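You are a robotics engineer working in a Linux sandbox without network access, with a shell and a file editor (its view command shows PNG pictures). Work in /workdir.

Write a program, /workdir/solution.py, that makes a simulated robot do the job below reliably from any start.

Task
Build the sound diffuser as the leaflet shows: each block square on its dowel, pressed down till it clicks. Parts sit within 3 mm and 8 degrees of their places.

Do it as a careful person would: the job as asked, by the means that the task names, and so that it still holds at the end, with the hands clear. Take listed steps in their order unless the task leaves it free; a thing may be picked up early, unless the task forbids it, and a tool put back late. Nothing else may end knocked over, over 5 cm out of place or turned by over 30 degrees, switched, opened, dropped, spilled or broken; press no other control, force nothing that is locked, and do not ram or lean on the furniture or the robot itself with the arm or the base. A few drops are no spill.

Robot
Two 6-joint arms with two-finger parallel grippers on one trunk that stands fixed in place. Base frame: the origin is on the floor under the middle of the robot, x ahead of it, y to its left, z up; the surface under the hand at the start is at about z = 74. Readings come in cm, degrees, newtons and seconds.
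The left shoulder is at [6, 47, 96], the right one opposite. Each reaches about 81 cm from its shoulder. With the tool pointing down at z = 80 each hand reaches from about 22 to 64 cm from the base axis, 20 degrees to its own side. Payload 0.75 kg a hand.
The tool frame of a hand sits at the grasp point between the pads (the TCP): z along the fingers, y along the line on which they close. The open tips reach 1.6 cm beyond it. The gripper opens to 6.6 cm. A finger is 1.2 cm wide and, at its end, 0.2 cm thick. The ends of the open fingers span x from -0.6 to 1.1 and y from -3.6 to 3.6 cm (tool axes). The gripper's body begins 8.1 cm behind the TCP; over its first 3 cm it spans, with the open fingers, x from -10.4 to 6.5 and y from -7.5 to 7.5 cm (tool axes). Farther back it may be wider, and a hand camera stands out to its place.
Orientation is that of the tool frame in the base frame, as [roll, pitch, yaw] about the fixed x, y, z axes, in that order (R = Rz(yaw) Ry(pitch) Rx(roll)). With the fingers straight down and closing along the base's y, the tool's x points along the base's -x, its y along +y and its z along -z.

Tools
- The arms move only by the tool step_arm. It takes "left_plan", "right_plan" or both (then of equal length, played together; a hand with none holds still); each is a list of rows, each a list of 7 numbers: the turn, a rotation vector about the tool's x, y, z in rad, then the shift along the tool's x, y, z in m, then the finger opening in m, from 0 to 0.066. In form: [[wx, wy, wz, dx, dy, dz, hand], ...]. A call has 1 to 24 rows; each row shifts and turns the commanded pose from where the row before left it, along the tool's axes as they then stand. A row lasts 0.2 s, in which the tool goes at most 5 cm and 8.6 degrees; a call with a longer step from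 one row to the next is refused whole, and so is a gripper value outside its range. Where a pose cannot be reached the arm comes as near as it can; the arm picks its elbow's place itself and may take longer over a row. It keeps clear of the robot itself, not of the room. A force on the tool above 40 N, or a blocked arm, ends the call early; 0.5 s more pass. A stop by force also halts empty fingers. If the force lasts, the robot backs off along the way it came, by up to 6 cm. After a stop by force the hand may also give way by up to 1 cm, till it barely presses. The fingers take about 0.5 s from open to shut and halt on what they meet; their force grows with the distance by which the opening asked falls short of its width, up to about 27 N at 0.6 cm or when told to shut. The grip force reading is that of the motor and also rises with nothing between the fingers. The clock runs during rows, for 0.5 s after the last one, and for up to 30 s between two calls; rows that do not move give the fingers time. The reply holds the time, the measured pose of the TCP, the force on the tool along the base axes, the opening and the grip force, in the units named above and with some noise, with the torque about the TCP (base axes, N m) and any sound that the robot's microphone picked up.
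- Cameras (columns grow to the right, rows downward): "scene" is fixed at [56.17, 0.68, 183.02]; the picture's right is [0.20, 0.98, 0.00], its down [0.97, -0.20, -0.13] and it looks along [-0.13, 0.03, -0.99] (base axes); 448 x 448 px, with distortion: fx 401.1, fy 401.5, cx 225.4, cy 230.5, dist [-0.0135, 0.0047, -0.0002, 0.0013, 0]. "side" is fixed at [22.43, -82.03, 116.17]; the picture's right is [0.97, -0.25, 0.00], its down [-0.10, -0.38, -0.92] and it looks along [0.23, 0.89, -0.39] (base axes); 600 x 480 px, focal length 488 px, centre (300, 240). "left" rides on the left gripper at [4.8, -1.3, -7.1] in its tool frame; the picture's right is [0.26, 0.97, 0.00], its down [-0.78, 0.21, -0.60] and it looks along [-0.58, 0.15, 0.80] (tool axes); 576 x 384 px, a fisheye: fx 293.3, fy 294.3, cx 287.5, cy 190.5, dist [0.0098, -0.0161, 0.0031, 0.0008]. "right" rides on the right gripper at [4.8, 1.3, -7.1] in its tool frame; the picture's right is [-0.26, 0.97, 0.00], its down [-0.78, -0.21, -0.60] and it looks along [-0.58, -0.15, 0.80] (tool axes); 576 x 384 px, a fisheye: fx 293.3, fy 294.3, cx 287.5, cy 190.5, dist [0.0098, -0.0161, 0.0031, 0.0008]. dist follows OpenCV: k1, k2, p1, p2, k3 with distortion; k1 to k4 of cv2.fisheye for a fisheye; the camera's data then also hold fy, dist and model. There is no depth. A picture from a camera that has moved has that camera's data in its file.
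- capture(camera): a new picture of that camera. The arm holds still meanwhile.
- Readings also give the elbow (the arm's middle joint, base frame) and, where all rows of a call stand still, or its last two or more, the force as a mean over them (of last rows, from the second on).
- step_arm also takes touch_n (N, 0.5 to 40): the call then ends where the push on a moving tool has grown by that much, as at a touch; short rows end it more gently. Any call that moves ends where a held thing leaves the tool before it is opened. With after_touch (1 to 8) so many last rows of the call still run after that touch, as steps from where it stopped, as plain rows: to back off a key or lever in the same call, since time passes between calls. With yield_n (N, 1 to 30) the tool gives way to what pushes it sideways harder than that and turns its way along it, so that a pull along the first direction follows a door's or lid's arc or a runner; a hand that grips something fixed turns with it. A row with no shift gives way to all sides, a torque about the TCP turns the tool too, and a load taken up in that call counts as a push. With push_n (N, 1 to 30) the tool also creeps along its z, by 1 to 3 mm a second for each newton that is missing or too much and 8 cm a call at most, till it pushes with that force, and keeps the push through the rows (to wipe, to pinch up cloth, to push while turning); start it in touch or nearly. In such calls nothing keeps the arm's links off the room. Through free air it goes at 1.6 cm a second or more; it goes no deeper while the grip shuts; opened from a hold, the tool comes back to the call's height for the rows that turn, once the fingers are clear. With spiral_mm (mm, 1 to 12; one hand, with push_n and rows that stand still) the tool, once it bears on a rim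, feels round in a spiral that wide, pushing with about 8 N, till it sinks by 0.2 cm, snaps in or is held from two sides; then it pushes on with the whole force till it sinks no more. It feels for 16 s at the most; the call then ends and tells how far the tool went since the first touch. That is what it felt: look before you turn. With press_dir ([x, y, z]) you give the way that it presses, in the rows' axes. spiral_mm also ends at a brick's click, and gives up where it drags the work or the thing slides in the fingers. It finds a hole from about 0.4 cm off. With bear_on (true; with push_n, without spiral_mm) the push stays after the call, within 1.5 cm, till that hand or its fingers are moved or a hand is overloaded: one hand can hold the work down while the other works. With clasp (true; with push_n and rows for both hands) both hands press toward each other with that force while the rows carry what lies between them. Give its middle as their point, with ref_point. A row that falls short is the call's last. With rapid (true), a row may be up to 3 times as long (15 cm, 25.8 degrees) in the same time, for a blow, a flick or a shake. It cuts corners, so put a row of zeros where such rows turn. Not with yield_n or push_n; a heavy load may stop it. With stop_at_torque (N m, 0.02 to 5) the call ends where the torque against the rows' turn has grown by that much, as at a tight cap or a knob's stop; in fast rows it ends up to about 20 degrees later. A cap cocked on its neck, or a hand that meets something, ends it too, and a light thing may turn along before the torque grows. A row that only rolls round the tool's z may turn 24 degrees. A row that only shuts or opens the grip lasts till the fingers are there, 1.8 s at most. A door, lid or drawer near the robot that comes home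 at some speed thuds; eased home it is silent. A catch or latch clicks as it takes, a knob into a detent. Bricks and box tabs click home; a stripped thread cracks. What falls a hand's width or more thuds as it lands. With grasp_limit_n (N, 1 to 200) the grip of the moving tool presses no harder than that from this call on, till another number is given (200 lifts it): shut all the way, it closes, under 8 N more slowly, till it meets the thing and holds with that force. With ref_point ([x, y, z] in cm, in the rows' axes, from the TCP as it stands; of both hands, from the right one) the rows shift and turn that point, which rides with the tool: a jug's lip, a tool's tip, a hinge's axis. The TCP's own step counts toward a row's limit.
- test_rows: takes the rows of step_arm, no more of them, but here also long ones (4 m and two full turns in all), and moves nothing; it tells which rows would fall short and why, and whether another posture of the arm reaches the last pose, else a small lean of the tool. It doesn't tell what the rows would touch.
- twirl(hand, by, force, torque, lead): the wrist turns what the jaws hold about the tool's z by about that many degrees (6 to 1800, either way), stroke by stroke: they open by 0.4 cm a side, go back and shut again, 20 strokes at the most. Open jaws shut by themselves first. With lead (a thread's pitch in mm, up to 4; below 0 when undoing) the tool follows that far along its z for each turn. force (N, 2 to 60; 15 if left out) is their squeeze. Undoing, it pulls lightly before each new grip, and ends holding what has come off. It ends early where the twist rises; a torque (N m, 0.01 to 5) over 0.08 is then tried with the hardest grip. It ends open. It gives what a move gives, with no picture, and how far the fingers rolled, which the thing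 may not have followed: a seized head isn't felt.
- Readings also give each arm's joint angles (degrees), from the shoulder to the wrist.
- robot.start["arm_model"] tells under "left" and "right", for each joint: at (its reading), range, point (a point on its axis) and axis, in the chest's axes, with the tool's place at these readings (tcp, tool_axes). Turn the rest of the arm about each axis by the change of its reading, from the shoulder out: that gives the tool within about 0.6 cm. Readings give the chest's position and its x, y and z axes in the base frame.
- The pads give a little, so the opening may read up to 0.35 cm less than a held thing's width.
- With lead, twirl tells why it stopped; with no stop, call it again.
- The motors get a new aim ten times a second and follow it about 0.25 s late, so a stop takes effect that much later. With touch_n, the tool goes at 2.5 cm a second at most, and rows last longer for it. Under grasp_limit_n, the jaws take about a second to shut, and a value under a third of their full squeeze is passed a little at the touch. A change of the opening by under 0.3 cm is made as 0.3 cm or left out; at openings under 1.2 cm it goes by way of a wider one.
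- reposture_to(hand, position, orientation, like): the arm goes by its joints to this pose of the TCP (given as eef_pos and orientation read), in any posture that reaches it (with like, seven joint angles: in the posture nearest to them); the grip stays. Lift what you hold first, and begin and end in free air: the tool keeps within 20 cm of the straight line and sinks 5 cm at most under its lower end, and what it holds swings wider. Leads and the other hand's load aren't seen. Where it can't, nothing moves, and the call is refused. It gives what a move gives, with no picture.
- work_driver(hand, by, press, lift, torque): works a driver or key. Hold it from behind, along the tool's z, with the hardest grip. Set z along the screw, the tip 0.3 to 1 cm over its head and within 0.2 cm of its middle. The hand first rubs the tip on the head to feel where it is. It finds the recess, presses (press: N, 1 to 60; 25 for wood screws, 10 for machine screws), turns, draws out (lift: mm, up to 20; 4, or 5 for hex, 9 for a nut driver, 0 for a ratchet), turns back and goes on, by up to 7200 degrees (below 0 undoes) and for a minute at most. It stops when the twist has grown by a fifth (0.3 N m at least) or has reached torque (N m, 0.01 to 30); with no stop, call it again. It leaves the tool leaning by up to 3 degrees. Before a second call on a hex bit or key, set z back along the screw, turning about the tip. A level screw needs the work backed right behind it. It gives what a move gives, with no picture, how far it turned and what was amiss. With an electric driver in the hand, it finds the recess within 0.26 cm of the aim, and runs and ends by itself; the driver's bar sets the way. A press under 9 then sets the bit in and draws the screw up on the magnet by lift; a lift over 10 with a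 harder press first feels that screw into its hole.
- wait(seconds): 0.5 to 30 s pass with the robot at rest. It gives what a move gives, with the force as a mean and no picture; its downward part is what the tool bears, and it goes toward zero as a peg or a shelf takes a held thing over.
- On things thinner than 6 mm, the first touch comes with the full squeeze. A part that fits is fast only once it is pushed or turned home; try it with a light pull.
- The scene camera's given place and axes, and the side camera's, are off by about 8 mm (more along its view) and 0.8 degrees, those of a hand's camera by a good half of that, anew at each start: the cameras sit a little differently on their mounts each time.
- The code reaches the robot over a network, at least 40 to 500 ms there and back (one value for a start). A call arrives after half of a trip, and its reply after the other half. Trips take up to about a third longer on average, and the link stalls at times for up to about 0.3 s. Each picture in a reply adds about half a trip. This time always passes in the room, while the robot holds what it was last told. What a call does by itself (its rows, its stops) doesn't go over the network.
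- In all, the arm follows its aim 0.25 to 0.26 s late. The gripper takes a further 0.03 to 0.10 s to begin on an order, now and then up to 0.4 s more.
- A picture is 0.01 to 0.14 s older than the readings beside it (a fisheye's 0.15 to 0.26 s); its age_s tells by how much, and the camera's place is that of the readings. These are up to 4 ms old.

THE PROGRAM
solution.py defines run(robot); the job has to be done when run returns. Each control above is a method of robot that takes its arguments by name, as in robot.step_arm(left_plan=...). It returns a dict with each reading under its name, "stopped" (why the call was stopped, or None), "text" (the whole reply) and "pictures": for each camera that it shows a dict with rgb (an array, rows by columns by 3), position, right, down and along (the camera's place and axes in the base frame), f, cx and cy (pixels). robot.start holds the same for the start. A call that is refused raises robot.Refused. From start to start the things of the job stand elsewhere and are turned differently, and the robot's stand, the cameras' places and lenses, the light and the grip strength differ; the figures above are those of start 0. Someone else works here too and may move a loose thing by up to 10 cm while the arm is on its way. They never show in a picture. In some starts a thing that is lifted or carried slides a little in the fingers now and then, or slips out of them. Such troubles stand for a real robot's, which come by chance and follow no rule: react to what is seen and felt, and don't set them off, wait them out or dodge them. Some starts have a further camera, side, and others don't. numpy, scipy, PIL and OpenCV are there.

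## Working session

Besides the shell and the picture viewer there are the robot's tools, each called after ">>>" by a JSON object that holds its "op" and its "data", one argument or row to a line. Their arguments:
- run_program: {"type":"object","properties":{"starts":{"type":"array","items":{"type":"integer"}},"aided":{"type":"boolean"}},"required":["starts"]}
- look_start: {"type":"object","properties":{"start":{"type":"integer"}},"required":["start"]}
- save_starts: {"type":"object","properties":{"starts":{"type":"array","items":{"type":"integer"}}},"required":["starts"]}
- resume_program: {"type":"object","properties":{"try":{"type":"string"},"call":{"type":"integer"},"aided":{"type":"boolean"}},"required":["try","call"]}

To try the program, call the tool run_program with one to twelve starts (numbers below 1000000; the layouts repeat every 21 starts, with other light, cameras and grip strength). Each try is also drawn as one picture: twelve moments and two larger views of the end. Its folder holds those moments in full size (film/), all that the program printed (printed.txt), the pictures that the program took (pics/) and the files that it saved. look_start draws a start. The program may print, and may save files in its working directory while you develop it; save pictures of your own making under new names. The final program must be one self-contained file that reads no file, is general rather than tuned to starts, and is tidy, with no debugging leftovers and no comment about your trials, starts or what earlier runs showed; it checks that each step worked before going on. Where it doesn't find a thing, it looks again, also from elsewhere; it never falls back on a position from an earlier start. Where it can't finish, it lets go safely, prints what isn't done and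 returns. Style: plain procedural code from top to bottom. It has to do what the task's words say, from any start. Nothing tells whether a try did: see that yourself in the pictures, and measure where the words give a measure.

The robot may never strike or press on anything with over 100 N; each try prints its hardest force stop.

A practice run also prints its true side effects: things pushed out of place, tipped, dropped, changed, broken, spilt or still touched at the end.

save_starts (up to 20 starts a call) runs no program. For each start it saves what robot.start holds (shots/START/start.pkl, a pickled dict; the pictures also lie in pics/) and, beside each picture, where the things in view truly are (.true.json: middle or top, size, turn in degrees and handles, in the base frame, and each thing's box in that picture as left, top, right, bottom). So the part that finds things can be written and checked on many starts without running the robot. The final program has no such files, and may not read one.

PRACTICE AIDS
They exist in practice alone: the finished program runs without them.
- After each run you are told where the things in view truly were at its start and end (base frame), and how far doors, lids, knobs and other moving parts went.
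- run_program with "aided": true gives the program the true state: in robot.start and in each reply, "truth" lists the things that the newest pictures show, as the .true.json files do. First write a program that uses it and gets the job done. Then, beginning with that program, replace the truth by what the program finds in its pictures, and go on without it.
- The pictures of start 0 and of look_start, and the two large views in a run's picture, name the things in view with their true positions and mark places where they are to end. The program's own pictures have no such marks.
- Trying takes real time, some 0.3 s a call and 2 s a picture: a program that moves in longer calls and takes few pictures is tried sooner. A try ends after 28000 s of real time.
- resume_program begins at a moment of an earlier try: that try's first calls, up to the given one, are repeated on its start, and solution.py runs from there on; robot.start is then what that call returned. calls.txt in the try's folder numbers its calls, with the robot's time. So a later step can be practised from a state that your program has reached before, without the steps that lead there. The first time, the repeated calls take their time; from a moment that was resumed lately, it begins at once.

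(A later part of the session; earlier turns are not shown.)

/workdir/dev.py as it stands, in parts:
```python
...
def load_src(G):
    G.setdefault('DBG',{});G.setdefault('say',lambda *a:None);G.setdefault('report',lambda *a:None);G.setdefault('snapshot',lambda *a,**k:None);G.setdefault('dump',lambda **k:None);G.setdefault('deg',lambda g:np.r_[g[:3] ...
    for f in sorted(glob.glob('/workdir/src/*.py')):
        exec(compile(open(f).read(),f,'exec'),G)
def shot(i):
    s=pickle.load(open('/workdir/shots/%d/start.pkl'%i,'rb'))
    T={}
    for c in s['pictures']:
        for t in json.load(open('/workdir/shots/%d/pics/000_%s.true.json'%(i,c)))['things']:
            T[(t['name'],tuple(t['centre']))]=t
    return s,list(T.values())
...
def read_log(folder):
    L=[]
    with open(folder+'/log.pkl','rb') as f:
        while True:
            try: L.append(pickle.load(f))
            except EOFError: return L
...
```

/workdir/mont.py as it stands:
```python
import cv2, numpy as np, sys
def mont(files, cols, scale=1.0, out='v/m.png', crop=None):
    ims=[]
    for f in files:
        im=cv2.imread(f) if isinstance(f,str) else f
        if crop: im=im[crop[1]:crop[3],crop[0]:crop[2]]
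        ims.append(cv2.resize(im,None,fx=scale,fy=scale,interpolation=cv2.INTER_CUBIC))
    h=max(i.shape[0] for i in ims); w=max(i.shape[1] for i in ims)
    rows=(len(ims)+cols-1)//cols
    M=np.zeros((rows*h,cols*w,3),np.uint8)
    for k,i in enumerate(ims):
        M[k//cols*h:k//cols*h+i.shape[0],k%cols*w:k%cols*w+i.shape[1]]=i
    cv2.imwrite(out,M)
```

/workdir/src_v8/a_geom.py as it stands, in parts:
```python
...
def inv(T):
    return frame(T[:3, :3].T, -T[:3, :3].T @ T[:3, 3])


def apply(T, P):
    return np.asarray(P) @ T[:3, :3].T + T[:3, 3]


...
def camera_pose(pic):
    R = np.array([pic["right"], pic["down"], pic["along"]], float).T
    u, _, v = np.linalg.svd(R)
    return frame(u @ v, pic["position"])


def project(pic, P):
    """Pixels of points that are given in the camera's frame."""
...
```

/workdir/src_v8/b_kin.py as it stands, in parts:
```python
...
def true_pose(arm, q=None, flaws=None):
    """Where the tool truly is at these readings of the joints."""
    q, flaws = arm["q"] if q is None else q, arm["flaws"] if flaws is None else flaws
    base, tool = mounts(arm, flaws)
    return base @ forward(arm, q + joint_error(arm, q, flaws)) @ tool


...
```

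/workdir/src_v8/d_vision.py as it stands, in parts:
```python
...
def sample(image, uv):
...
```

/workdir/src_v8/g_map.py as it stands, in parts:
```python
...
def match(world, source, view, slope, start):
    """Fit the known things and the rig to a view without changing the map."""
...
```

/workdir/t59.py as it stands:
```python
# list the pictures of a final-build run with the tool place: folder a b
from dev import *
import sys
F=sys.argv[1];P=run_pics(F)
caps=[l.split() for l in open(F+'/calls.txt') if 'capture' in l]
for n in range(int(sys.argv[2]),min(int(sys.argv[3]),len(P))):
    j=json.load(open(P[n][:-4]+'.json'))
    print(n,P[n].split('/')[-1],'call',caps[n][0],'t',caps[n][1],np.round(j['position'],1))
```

View /workdir/v/a.png

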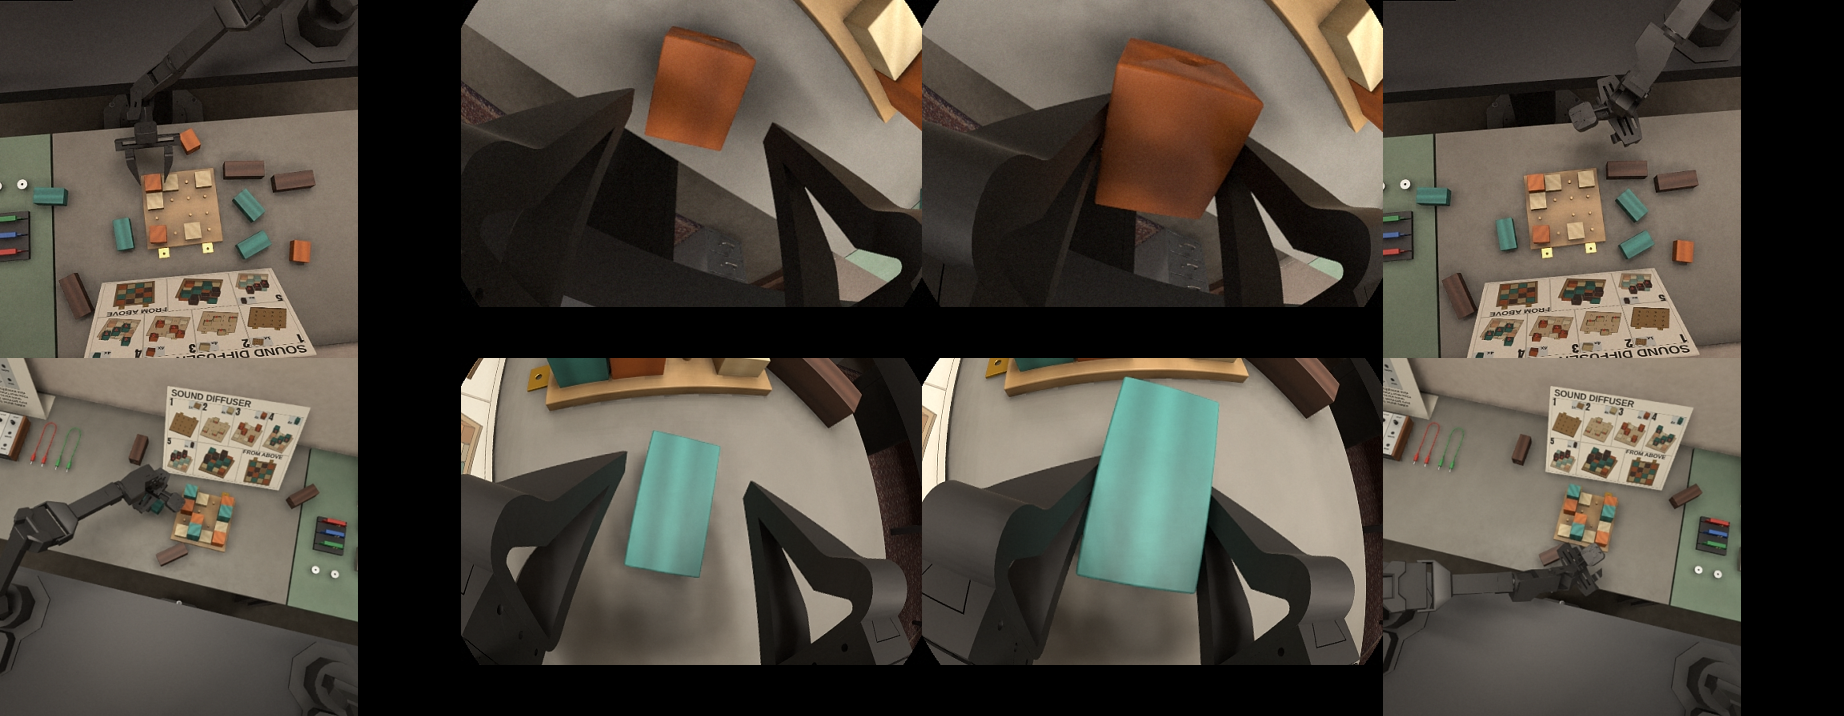

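```bash
cd /workdir && rm res.py && cat > t60.py <<'EOF'
# natural slips: where the hand stopped and where the block was found
from dev import *
import sys,re
load_src(globals())
for F in sorted(glob.glob('runs/019_*')+glob.glob('runs/022_*')+glob.glob('runs/025_*')+glob.glob('runs/016_*')+glob.glob('runs/02[01]_*')):
    try: lines=open(F+'/out.txt').read().split('\n')
    except: continue
    hits=[i for i,l in enumerate(lines) if 'left the tool' in l]
    if not hits: continue
    L=read_log(F);B={l['n']:l for l in L if l['what']=='before'}
    for i in hits:
        n=next(int(re.search(r'\[(\d+)\]',l).group(1)) for l in lines[i:] if re.match(r'\s+\[\d+\] ',l))
        row=re.search(r'row (\d+)',lines[i]).group(1)
        w0,w1=B[n-1]['world'],B[n]['world']
        k=[j for j,a in enumerate(w0['arms']) if a['held']]
        if not k: print(F,'?');continue
        a0=w0['arms'][k[0]];num=a0['held']['number'];a1=w1['arms'][k[0]]
        p0=(true_pose(a0)@a0['held']['hold'])[:3,3];p1=(true_pose(a1)@a0['held']['hold'])[:3,3]
        end=next((B[m]['world']['things'][num]['T'][:3,3] for m in range(n+1,n+14) if m in B and B[m]['world']['things'][num]['state']!='lost'),None)
        print(F[5:],a0['held']['kind'],'row',row,'from',p0,'stop(+lift)',p1,'found',end,'d',None if end is None else (end-p1)[:2])
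EOF
python3 t60.py 2>&1 | cut -c1-200
python3 - <<'EOF'
from dev import *
load_src(globals())
# front edge of the table in some scene pictures
for s in range(0,20,2):
    st,T=shot(s);pic=st['pictures']['scene'];cam=camera_pose(pic);xs=np.arange(18,34,0.25);out=[]
    for y in (-12,-6,0,6,12):
        uv=project(pic,apply(inv(cam),np.c_[xs,xs*0+y,xs*0+74]));g=sample(pic['rgb'].astype(np.float32),uv).mean(-1)
        out.append(xs[np.diff(g).argmax()])
    print(s,out,'min block x',min(t['centre'][0] for t in T))
EOF
```

```text
019_start203 brown row 10 from [53.96 15.92 79.23] stop(+lift) [49.42 13.64 90.33] found [59.42  8.94 76.  ] d [10.   -4.69]
019_start208 brown row 17 from [37.1  31.88 79.05] stop(+lift) [45.97 18.82 92.02] found [53.43 38.22 76.  ] d [ 7.46 19.4 ]
runs/022_start212 ?
022_start214 brown row 11 from [ 32.66 -17.78  77.87] stop(+lift) [36.11 -6.67 90.76] found [49.8  -9.57 76.  ] d [13.69 -2.9 ]
022_start216 orange row 11 from [34.21 25.87 79.29] stop(+lift) [42.31 16.87 87.48] found [48.23 19.84 76.  ] d [5.92 2.97]
runs/022_start219 ?
022_start221 teal row 6 from [31.78 -0.89 80.27] stop(+lift) [38.73  1.88 89.01] found [26.88 -3.32 76.  ] d [-11.85  -5.2 ]
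022_start221 brown row 4 from [43.72 36.53 79.07] stop(+lift) [44.65 36.53 91.39] found [43.55 36.4  76.  ] d [-1.1  -0.13]
runs/022_start223 ?
025_start225 brown row 6 from [ 67.82 -19.16  77.83] stop(+lift) [ 56.58 -21.25  90.35] found [ 62.31 -19.63  76.  ] d [5.73 1.62]
025_start235 cream row 1 from [46.44  1.33 80.43] stop(+lift) [45.71  1.78 80.28] found [46.06  2.87 77.19] d [0.35 1.09]
025_start235 brown row 2 from [58.1  28.8  79.12] stop(+lift) [58.03 28.83 82.48] found [58.65 28.71 76.  ] d [ 0.62 -0.12]
0 [np.float64(26.5), np.float64(26.5), np.float64(32.5), np.float64(26.5), np.float64(26.5)] min block x 33.4
2 [np.float64(25.5), np.float64(25.75), np.float64(25.75), np.float64(30.25), np.float64(26.0)] min block x 30.7
4 [np.float64(19.0), np.float64(24.25), np.float64(27.75), np.float64(27.75), np.float64(27.75)] min block x 31.5
6 [np.float64(28.25), np.float64(25.0), np.float64(25.0), np.float64(25.0), np.float64(25.0)] min block x 29.2
8 [np.float64(27.0), np.float64(27.0), np.float64(27.0), np.float64(27.0), np.float64(32.0)] min block x 30.9
10 [np.float64(25.75), np.float64(25.75), np.float64(29.0), np.float64(25.5), np.float64(25.5)] min block x 31.1
12 [np.float64(24.5), np.float64(32.5), np.float64(24.5), np.float64(24.5), np.float64(24.75)] min block x 31.2
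14 [np.float64(26.5), np.float64(26.75), np.float64(26.75), np.float64(27.0), np.float64(18.0)] min block x 29.5
16 [np.float64(21.75), np.float64(21.5), np.float64(26.5), np.float64(21.5), np.float64(21.5)] min block x 28.1
18 [np.float64(24.5), np.float64(24.5), np.float64(24.5), np.float64(24.75), np.float64(21.75)] min block x 31.3
```

```bash
cd /workdir; ls; wc -l src/*.py
```

```text
armerr.pkl
build.py
colours.npy
dbg.py
dev.py
drops.py
e2.py
e3.py
e4.py
e5.py
e6.py
e7.py
e8.py
e9.py
eaid.py
ebase.py
ed1.py
ed2.py
ed3.py
ev.py
faces.pkl
fitted.pkl
lint.py
mkres.py
mont.py
pics
postures.py
px13.npy
rp.py
runs
shots
solution.py
src
src_v1
src_v2
src_v3
src_v4
src_v5
src_v6
src_v7
src_v8
start0
sub.py
t1.py
t10.py
t11.py
t12.py
t13.py
t14.py
t15.py
t16.py
t17.py
t18.py
t2.py
t20.py
t21.py
t22.py
t23.py
t23b.py
t24.py
t25.py
t26.py
t27.py
t28.py
t29.py
t3.py
t30.py
t31.py
t32.py
t33.py
t34.py
t35.py
t36.py
t37.py
t4.py
t40.py
t41.py
t42.py
t43.py
t44.py
t45.py
t46.py
t47.py
t48.py
t49.py
t5.py
t50.py
t51.py
t52.py
t53.py
t54.py
t55.py
t56.py
t57.py
t58.py
t59.py
t6.py
t60.py
t7.py
t8.py
t9.py
twist.py
v
    99 src/a_geom.py
   126 src/b_kin.py
   124 src/c_model.py
   354 src/d_vision.py
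   137 src/e_motion.py
   249 src/f_find.py
   306 src/g_map.py
   316 src/h_plan.py
   605 src/i_job.py
  2316 total
```

```bash
cd /workdir; cat src/h_plan.py
```

```text
# ---------------------------------------------------------------- planning: obstacles, ways, grips

OPEN, SQUEEZE, SHOVE_GAP = 5.6, 1.4, 2.2
CLUTTER_HEIGHT, PLATFORM = 6.5, (19.0, 83.5)
LEANS = [s * a for a in (0, 12, 24, 35, 45, 55, 65, 77, 90, 115, 130, 145, 180) for s in (1, -1)][1:-1]


def heights(world, margin, without=None):
    """The top of the obstacles over each grid cell; they are grown by the margin, loose ones by more."""
    X, Y = np.moveaxis((GRID - world["leaflet"]["foot"][:2, 3]) @ world["leaflet"]["foot"][:2, :2], -1, 0)
    beside = abs(Y) - LEAFLET_HALF[1]
    clutter = np.uint8((world["ground"] <= 0) & (GRID[..., 0] > 30) & ((X < -3) | (beside > 3)))
    clutter = cv2.morphologyEx(clutter, cv2.MORPH_OPEN, np.ones((5, 5)))
    clutter = cv2.dilate(clutter, np.ones((2 * int(margin / GRID_STEP) + 3,) * 2))
    H = np.where(GRID[..., 0] < PLATFORM[0] + margin, PLATFORM[1], TABLE + CLUTTER_HEIGHT * clutter)
    sheet = np.clip((X + margin + 0.8) / np.tan(LEAFLET_LEAN), 0, 2 * LEAFLET_HALF[2] * np.cos(LEAFLET_LEAN) + 1)
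    H = np.maximum(H, TABLE + sheet * (beside < margin + 0.8))
    H[GRID[..., 0] > world["leaflet"]["foot"][0, 3] + 18 - margin] = 200
    boxes = [(t, margin + (0 if t["cell"] or t is world["board"] else 0.35)) for t in world["things"]
             if t["T"] is not None and t["state"] != "held" and not (t["state"] == "lost" and t["sought"])
             and t is not without]
    if world["board"]["T"] is not None:
        half = np.array([DOWEL_RADIUS, DOWEL_RADIUS, DOWEL_HEIGHT])
        boxes += [({"T": world["board"]["T"] @ frame(None, dowel_foot(c)), "half": half}, margin + 0.1) for c in CELLS]
    for box, grown in boxes:
        H = np.maximum(H, cv2.fillConvexPoly(np.zeros(H.shape), footprint(box, grown), corners(box)[:, 2].max()))
    return H.astype(np.float32)


def height_maps(world, without=None):
    """The obstacles' heights with a tight margin and with a roomy one."""
    return [heights(world, 0.15, without), heights(world, 1.0, without)]


def clearances(maps, T, points):
    """For each map of heights and tool pose, how far the lowest of the tool's points is above it."""
    T, points = T.astype(np.float32), points.astype(np.float32)
    P = T[..., :3, :3] @ points.T + T[..., :3, 3:]
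    i, j = (np.int32((P[..., k, :] - np.float32(GRID[0, 0, k])) / GRID_STEP + 0.5).clip(0, GRID.shape[k] - 1)
            for k in (0, 1))
    height = P[..., 2, :] - np.float32(0.6) * (points[:, 2] < -6)
    return [(height - H[i, j]).min(-1) for H in maps]


def carried_points(arm):
    points = hand_points(max(arm["opening"], arm["width"]))
    return np.r_[points, outline(dict(arm["held"], T=arm["held"]["hold"]))] if arm["held"] else points


def raised(T, height):
    return frames(T[..., :3, :3], T[..., :3, 3] + np.asarray(height)[..., None] * EZ)


def other_arm(world, arm):
    return world["arms"][1 - HANDS.index(arm["name"])]


def holder(world):
    return next((arm for arm in world["arms"] if arm["held"]), None)


def travel(world, arm, T, rest=1):
    """Take the tool to the true pose T by the shortest way that stays well above everything."""
    rng, here, goal = world["rng"], true_pose(arm), joints_for(arm, T)
    maps, points = [heights(world, 0.1), heights(world, 2.2)], carried_points(arm)
    base, tool = mounts(arm, arm["flaws"])
    error = joint_error(arm, (arm["q"] + goal) / 2, arm["flaws"])
    other = links(other_arm(world, arm), other_arm(world, arm)["q"])
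    other = np.array([other[1], other[2][:3, 3] - 8 * other[2][:3, 2]])
    share = np.linspace(0, 1, 10)[1:, None]
    # A try: how far the tool rises at the start and at the goal, and how far each joint swerves half way.
    tries = np.c_[rng.uniform(0, 14, (60, 2)), rng.normal(size=(60, 6)) * 0.06]
    tries[:, 3] -= rng.uniform(0, 0.25, 60)
    tries[0] = 0
    buried = max(-clearances(maps, here, points)[0], 0) * np.r_[1 - share[:, 0] ** 2, np.zeros(3 * len(share))]
    edge = min(here[0, 3], T[0, 3], 34) if arm["held"] else 0
    for k in range(8):
        first = joints_for(arm, raised(here, tries[:, 0]), arm["q"])
        last = joints_for(arm, raised(T, tries[:, 1]), goal)
        ways = np.stack(np.broadcast_arrays(arm["q"], first, (first + last) / 2 + tries[:, 2:], last, goal), 1)
        q = (ways[:, :-1, None] * (1 - share) + ways[:, 1:, None] * share).reshape(len(ways), -1, 6)
        drift = np.linspace(1, 0, q.shape[1])[:, None] * (joint_error(arm, arm["q"], arm["flaws"]) - error) \
            + np.linspace(0, 1, q.shape[1])[:, None] * (joint_error(arm, goal, arm["flaws"]) - error)
        poses = base @ forward(arm, q + error + drift) @ tool
        tight, wide = clearances(maps, poses, points)
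        steps = np.linalg.norm(np.diff(poses[..., :3, 3], axis=1), axis=-1) + 8 * np.abs(np.diff(q, axis=1)).max(-1)
        body = poses[..., :3, 3] - 10 * poses[..., :3, 2]
        apart = np.linalg.norm(body[..., None, :] - other, axis=-1).min(-1)
        cramped = min(0, room(arm, ways[0, ::4]).min()) - room(arm, q) - 1
        fault = sum(np.maximum(x, 0).max(1) for x in (-tight - buried, cramped, min(22, apart[0, 0] - 1) - apart))
        risk = ((np.clip(2 - wide[:, 1:], 0, 4) + np.clip(edge - poses[:, 1:, 0, 3], 0, 3)) * steps).sum(1)
        order = np.argsort(steps.sum(1) + 2 * risk + 300 * np.minimum(fault, 0.2) + 20 * fault)
        if k >= 2 and fault[order[0]] == 0:
            break
        tries = np.r_[tries[order[:4]], np.repeat(tries[order[:4]], 12, 0)
                      + rng.normal(size=(48, 8)) * np.r_[2.5, 2.5, np.full(6, 0.05 if fault[order[0]] == 0 else 0.15)]]
        tries[:, :2] = tries[:, :2].clip(0, 22)
    say('      travel', arm['name'], T[:3, 3], 'k', k, 'len %.0f risk %.1f fault %.2f' % (steps[order[0]].sum(), risk[order[0]], fault[order[0]]), 'goal', goal / RAD)  #dbg
    if fault[order[0]] > 0.25:
        raise Setback("no free way for the %s arm" % arm["name"])
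    follow(arm, paced(arm, ways[order[0]], 3.0), rest)


def pose_costs(world, arm, T, maps, lift, leeway=0.0, opening=OPEN):
    """How awkward each tool pose is; infinite if it or the way up from it is blocked or out of reach."""
    cost, tilt = np.full(T.shape[:-2], np.inf), np.arccos(np.clip(-T[..., 2, 2], -1, 1)) / RAD
    wrist = T[..., :3, 3] - arm["hand"] * T[..., :3, 2] - arm["shoulder"]
    near = (tilt < 66 + 8 * leeway) & (np.linalg.norm(wrist, axis=-1) < arm["upper"] + arm["fore"] + 2) \
        & (np.hypot(wrist[..., 0], wrist[..., 1]) > 24)
    U = T[near]
    q = joints_for(arm, np.stack([U, raised(U, np.full(len(U), lift))]), np.array([0.6, 0.6, 1.3, 0, 1, 0]))
    spare = np.where(abs(q[0] - q[1]).max(-1) < 35 * RAD, room(arm, q).min(0), -99) + 3 * leeway
    tight, roomy = clearances(maps, U[spare > 0], hand_points(opening))
    value = np.where(spare > 0, 0.6 * (tilt[near] / 45) ** 3 + 1.5 * np.clip(1 - spare / 10, 0, 1) ** 2, np.inf)
    value += 1.5 * np.clip((45 * RAD + arm["crook"] - q[0, :, 2]) / (20 * RAD), 0, 1) ** 2
    value[spare > 0] += np.where(tight > 0.3 - 0.25 * leeway, 1.5 * (roomy < 0.2), np.inf)
    for F in world["failed"]:
        value += 3 * (np.linalg.norm(U[:, :3, 3] - F[:3, 3], axis=1) < 2) * ((U * F)[:, :3, :3].sum((1, 2)) > 2.93)
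    cost[near] = value
    return cost


def grips_for(kind):
    """Tool frames in a block's frame, each in four quarter turns, and how much each grip is disliked."""
    places = sorted({max(LENGTH[kind] / 2 - depth, 0) for depth in (1.05, 2.2, 9)})
    pairs = [(a, p) for a in LEANS for p in places if abs(a) <= 90 or p == 0]
    pairs += [(a, 1.3 - LENGTH[kind] / 2) for a in LEANS if abs(a) >= 90 and LENGTH[kind] > SIDE]
    lean, place = np.array(pairs).T
    grips = pointing(place[:, None, None] * EZ, np.arange(4) * np.pi / 2, lean[:, None] * RAD) @ frame(None, -PAD)
    return grips, 0.012 * abs(place) * LENGTH[kind]


def rough_grips(block):
    """Tool frames whose fingers meet a block askew or at a corner, which will do to haul it out, and their dislike."""
    R, half, poses, dislike = block["T"][:3, :3], block["half"], [], []
    up = abs(R[2]).argmax()
    place, shallow, flip, lean, cant, skew = (a.ravel() for a in np.meshgrid(
        [-1, -0.5, 0, 0.5, 1], [0, 1], [0, np.pi], np.arange(-65, 66, 13) * RAD, np.arange(-27, 28, 9) * RAD,
        np.arange(-22, 23, 11) * RAD))
    for across in np.nonzero((np.arange(3) != up) & (half < 2.6))[0]:
        along, z = 3 - up - across, R[:, up] * np.sign(R[2, up])
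        height = np.where(shallow, half[up] - 0.5, max(half[up] - 2, 0) + 0.8 * abs(cant))
        turn = rz(skew + np.pi / 2) @ ry(cant) @ rz(-np.pi / 2)
        face = frame(np.c_[R[:, along], np.cross(z, R[:, along]), z], block["T"][:3, 3])
        poses.append(face @ frames(turn, np.c_[place * (half[along] - 0.9), 0 * place, height])
                     @ pointing(np.zeros(3), flip, lean) @ frame(None, -PAD - 0.4 * EZ))
        fits = np.hypot(cant, skew) < np.where(shallow | (half[across] > 2.1), 12, 30) * RAD
        dislike.append(np.where(fits, 25 * (cant ** 2 + skew ** 2) + place ** 2 + 3 * shallow, np.inf))
    poses, dislike = np.concatenate(poses), np.concatenate(dislike)
    return poses[np.isfinite(dislike)], dislike[np.isfinite(dislike)]


def free_spots(world, H, radius):
    room_round = cv2.distanceTransform(np.uint8((H < TABLE + 0.1) & (world["ground"] > 0)), cv2.DIST_L2, 5) * GRID_STEP
    usable = (room_round > radius + 1.2) & within(GRID, SET_DOWN)
    spots, worth = GRID[::4, ::4][usable[::4, ::4]], np.minimum(room_round[::4, ::4][usable[::4, ::4]] - radius, 5)
    chosen = []
    for k in np.argsort(-worth + 0.05 * abs(spots[:, 1]) + world["rng"].uniform(0, 1.5, len(spots))):
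        if len(chosen) < 22 and all(np.hypot(*(spots[k] - spot)) > 6.5 for spot in chosen):
            chosen.append(spots[k])
    return chosen


def neighbours(world, cell):
    """The seated blocks round a cell: the step to each (along the board's x and y) and its length."""
    return [((cell[0] - t["cell"][0], cell[1] - t["cell"][1]), LENGTH[t["kind"]]) for t in on_board(world)[1:]
            if max(abs(cell[0] - t["cell"][0]), abs(cell[1] - t["cell"][1])) == 1]


def entry_height(world, cell):
    return max([DOWEL_HEIGHT] + [length for _, length in neighbours(world, cell)]) + 1.4


def station_costs(world, arm, cell, stations, grips, maps, leeway, opening=OPEN):
    """Costs of the grips (in four quarter turns) at the cell's seat, which is the first station, and at the others."""
    T = stations[:, None, None] @ grips
    seat = pose_costs(world, arm, T[:1], maps, entry_height(world, cell) + 0.3, leeway)
    camera_up = np.clip(T[:1, ..., 2, 0], 0, 1)
    beside = np.abs((grips @ arm["mount"])[..., :2, 3]).max(-1)
    sees_no_side = (LENGTH[PLAN[cell[0]][cell[1]]] - 2.5) * np.clip((3.6 - beside) / 0.8, 0, 1)
    return np.r_[2 * seat + 1.5 * camera_up + sees_no_side, pose_costs(world, arm, T[1:], maps, 4.5, leeway, opening)]


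def make_plan(world, cell, leeway, without=None):
    """Stations for the cell's block (its seat and places on the table for gripping it anew), and the cost of
    the rest of the job from each station and from each grip of each arm."""
    kind = PLAN[cell[0]][cell[1]]
    maps, (grips, dislike) = height_maps(world, without), grips_for(kind)
    stations, upright, flat = [seat_pose(world["board"], cell)], SIDE / np.sqrt(2), np.hypot(SIDE, LENGTH[kind]) / 2
    for posture, yaws, radius in (("stands", 3, upright), ("inverted", 3, upright), ("lies", 12, flat)):
        for spot in free_spots(world, maps[0], radius):
            yaw = world["rng"].uniform(0, 1) + np.arange(yaws) * np.pi / 6
            stations += list(frames(rz(yaw), np.r_[spot, 0]) @ resting(kind, posture))
    stations = np.array(stations)
    cost = np.stack([station_costs(world, arm, cell, stations, grips, maps, leeway).min(-1)
                     for arm in world["arms"]], 1)
    value = np.r_[0, np.full(len(stations) - 1, np.inf)]
    for _ in range(4):
        onward = (cost + value[:, None, None]).min(0) + dislike
        value[1:] = 4 + (cost[1:] + onward).min((1, 2))
    return {"stations": stations, "value": value, "onward": onward, "grips": grips, "maps": maps}


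def choose_grip(world, plan, block, leeway):
    """The cheapest way to take a block: its cost, the arm and the grip."""
    maps = height_maps(world, block)
    cost = np.array([pose_costs(world, arm, block["T"] @ plan["grips"], maps, 4.5, leeway, OPEN - 0.7 * leeway)
                     for arm in world["arms"]]) + plan["onward"][..., None]
    hand, grip, turn = np.unravel_index(cost.argmin(), cost.shape)
    return cost.min(), world["arms"][hand], plan["grips"][grip, turn]


def choose_rough_grip(world, block):
    """The cheapest way to haul a block out: its cost, the arm, the grip and the opening to approach with."""
    maps, (poses, dislike) = height_maps(world, block), rough_grips(block)
    spans, best = 2 * abs(poses[:, :3, 1] @ block["T"][:3, :3]) @ block["half"], (np.inf, None, None, None)
    for arm in world["arms"]:
        for opening in (WIDE_OPEN, OPEN - 0.7):
            cost = pose_costs(world, arm, poses, maps, 4.5, 0.7, opening) + dislike
            cost += 0 if opening == WIDE_OPEN else np.where(spans < opening - 0.8, 2, np.inf)
            best = min(best, (cost.min(), arm, inv(block["T"]) @ poses[cost.argmin()], opening), key=lambda e: e[0])
    return best


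def choose_station(world, arm, cell, may_seat):
    """Where the held block goes next (at worst, back to where it was): its pose, and whether that is its seat."""
    block = arm["held"]
    for leeway in (0.0, 1.0):
        plan = make_plan(world, cell, leeway)
        grips, opening = (QUARTERS @ inv(block["hold"]))[None], WIDE_OPEN if block["askew"] else OPEN
        cost = station_costs(world, arm, cell, plan["stations"], grips, plan["maps"], leeway + 0.6, opening)[:, 0]
        cost += np.minimum(plan["value"], 50)[:, None]
        if block["askew"]:
            cost[(plan["stations"][:, None] @ QUARTERS)[..., 2, :3] @ block["T"][2, :3] < 0.7] = np.inf
        if not may_seat:
            cost[0] = np.inf
        station, turn = np.unravel_index(cost.argmin(), cost.shape)
        say('    station', station, plan['stations'][station][:3, 3], 'cost %.1f' % cost.min(), 'seat', cost[0])  #dbg
        if cost.min() < 50 or leeway and np.isfinite(cost.min()):
            return plan["stations"][station] @ QUARTERS[turn], station == 0
    if block["level"]:
        return block["T"], False
    raise Setback("no place for the held block")


def fingertip_poses(point):
    """Tool frames that put the ends of the shut fingers at a point."""
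    heading, tilt, roll = np.meshgrid(np.arange(24) * np.pi / 12, np.arange(0, 56, 9) * RAD, [0, np.pi])
    T = pointing(point, heading.ravel(), tilt.ravel(), roll.ravel())
    front, back = FINGER[0][:2, 0]
    T[:, :3, 3] -= T[:, :3, :3] @ [(front + back) / 2, 0, TIP[2]] - np.outer(abs(T[:, 2, 0]) * (front - back) / 2, EZ)
    return T


def choose_pose(world, block, poses, lift, opening):
    """The arm and the one of these tool poses with which it best gets at a block on the board."""
    maps = height_maps(world, block)
    cost = np.array([pose_costs(world, arm, poses, maps, lift, 0.5, opening) + 0.2 * (arm is not world["busy"])
                     for arm in world["arms"]])
    if not np.isfinite(cost.min()):
        raise Setback("no way to get at the %s block on the board" % block["kind"])
    hand, k = np.unravel_index(cost.argmin(), cost.shape)
    return world["arms"][hand], poses[k]


def choose_shove(world, block):
    """The best way to push a block toward open ground with the shut fingers: cost, arm, first pose and stroke."""
    others, middle = [t for t in known(world) + scenery(world) if t is not block], block["T"][:3, 3]
    maps, rest = height_maps(world), height_maps(world, block)
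    from_board, best = unit((middle - world["board"]["T"][:3, 3]) * [1, 1, 0]), (np.inf, None, None, None)
    for way, far in product(rz(np.arange(24) * np.pi / 12)[..., 0], (5.0, 3.0)):
        half_way, there = (shifted(block["T"], way * far * share) for share in (0.5, 1))
        tight, roomy = clearances(rest, there, outline(dict(block, T=np.eye(4))))
        outward = not min(SET_DOWN[0], middle[0] - 0.1) < there[0, 3] < max(SET_DOWN[1], middle[0] + 0.1)
        if collides(dict(block, T=half_way), others) or tight < -0.7 or outward:
            continue
        back, stroke = ((middle - corners(block)) @ way).max() + SHOVE_GAP, (far + SHOVE_GAP) * way
        T = np.concatenate([fingertip_poses(middle - back * way + height * EZ) for height in (-0.3, 1.1)])
        dislike = 2 * (roomy < -0.7) + 2 * abs(T[:, :3, 1] @ way) + 0.5 * T[:, 2, 3] - far * (0.4 + way @ from_board)
        for arm in world["arms"]:
            cost = pose_costs(world, arm, T, maps, 3.0, 1.0, 0.0) + dislike
            for share in (0.3, 0.6, 1):
                later = frames(T[:, :3, :3], T[:, :3, 3] + share * stroke)
                cost += pose_costs(world, arm, later, rest, 3.0, 1.0, 0.0) / 3
            best = min(best, (cost.min(), arm, T[cost.argmin()], stroke), key=lambda entry: entry[0])
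    return best


def choose_viewpoint(world, points, normals):
    """The arm and tool pose from which the camera sees most of these points, each from the side of its normal."""
    rng, best = world["rng"], (0.0, None, None)
    maps, bodies = [heights(world, 2.2)], known(world) + scenery(world)
    for arm in [holder(world)] if holder(world) else world["arms"]:
        aim = rng.integers(len(points), size=1500)
        p = points[aim] + rng.normal(size=(1500, 3)) * [9, 9, 0] + 7 * normals[aim] * [1, 1, 0]
        p[:, 2] = rng.uniform(TABLE + 8, TABLE + 22, 1500)
        outward = np.arctan2(*(p - arm["shoulder"]).T[1::-1])
        heading, tilt = outward + rng.normal(size=1500) * 0.8, rng.uniform(0, 0.9, 1500)
        T = pointing(p, heading, tilt, rng.uniform(-np.pi, np.pi, 1500))
        T = T[(room(arm, joints_for(arm, T, arm["q"])) > 6) & (clearances(maps, T, carried_points(arm))[0] > 2.5)
              & (p[:, 0] > 24)]
        cams = T @ arm["mount"]
        way = cams[:, None, :3, 3] - points
        pic = world["robot"].start["pictures"][arm["name"]]
        mask = cv2.dilate(finger_mask(pic, arm["mount"], max(arm["width"], OPEN)), np.ones((51, 51)))
        worth = in_sight({"mask": mask}, project(pic, -way @ cams[:, :3, :3]), 35) \
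            * np.clip(30 * (way * normals).sum(-1) / (way ** 2).sum(-1) - 0.25, 0, 1)
        for k in np.argsort(-worth.sum(1))[:25]:
            eye = cams[k, :3, 3]
            free = cast(eye, unit(points - eye), bodies)[0] > np.linalg.norm(way[k], axis=1) - 0.3
            score = (worth[k] * free).sum() * (1 if arm is world["busy"] else 0.8)
            if score > best[0]:
                best = (score, arm, T[k])
    return best[1:]
```

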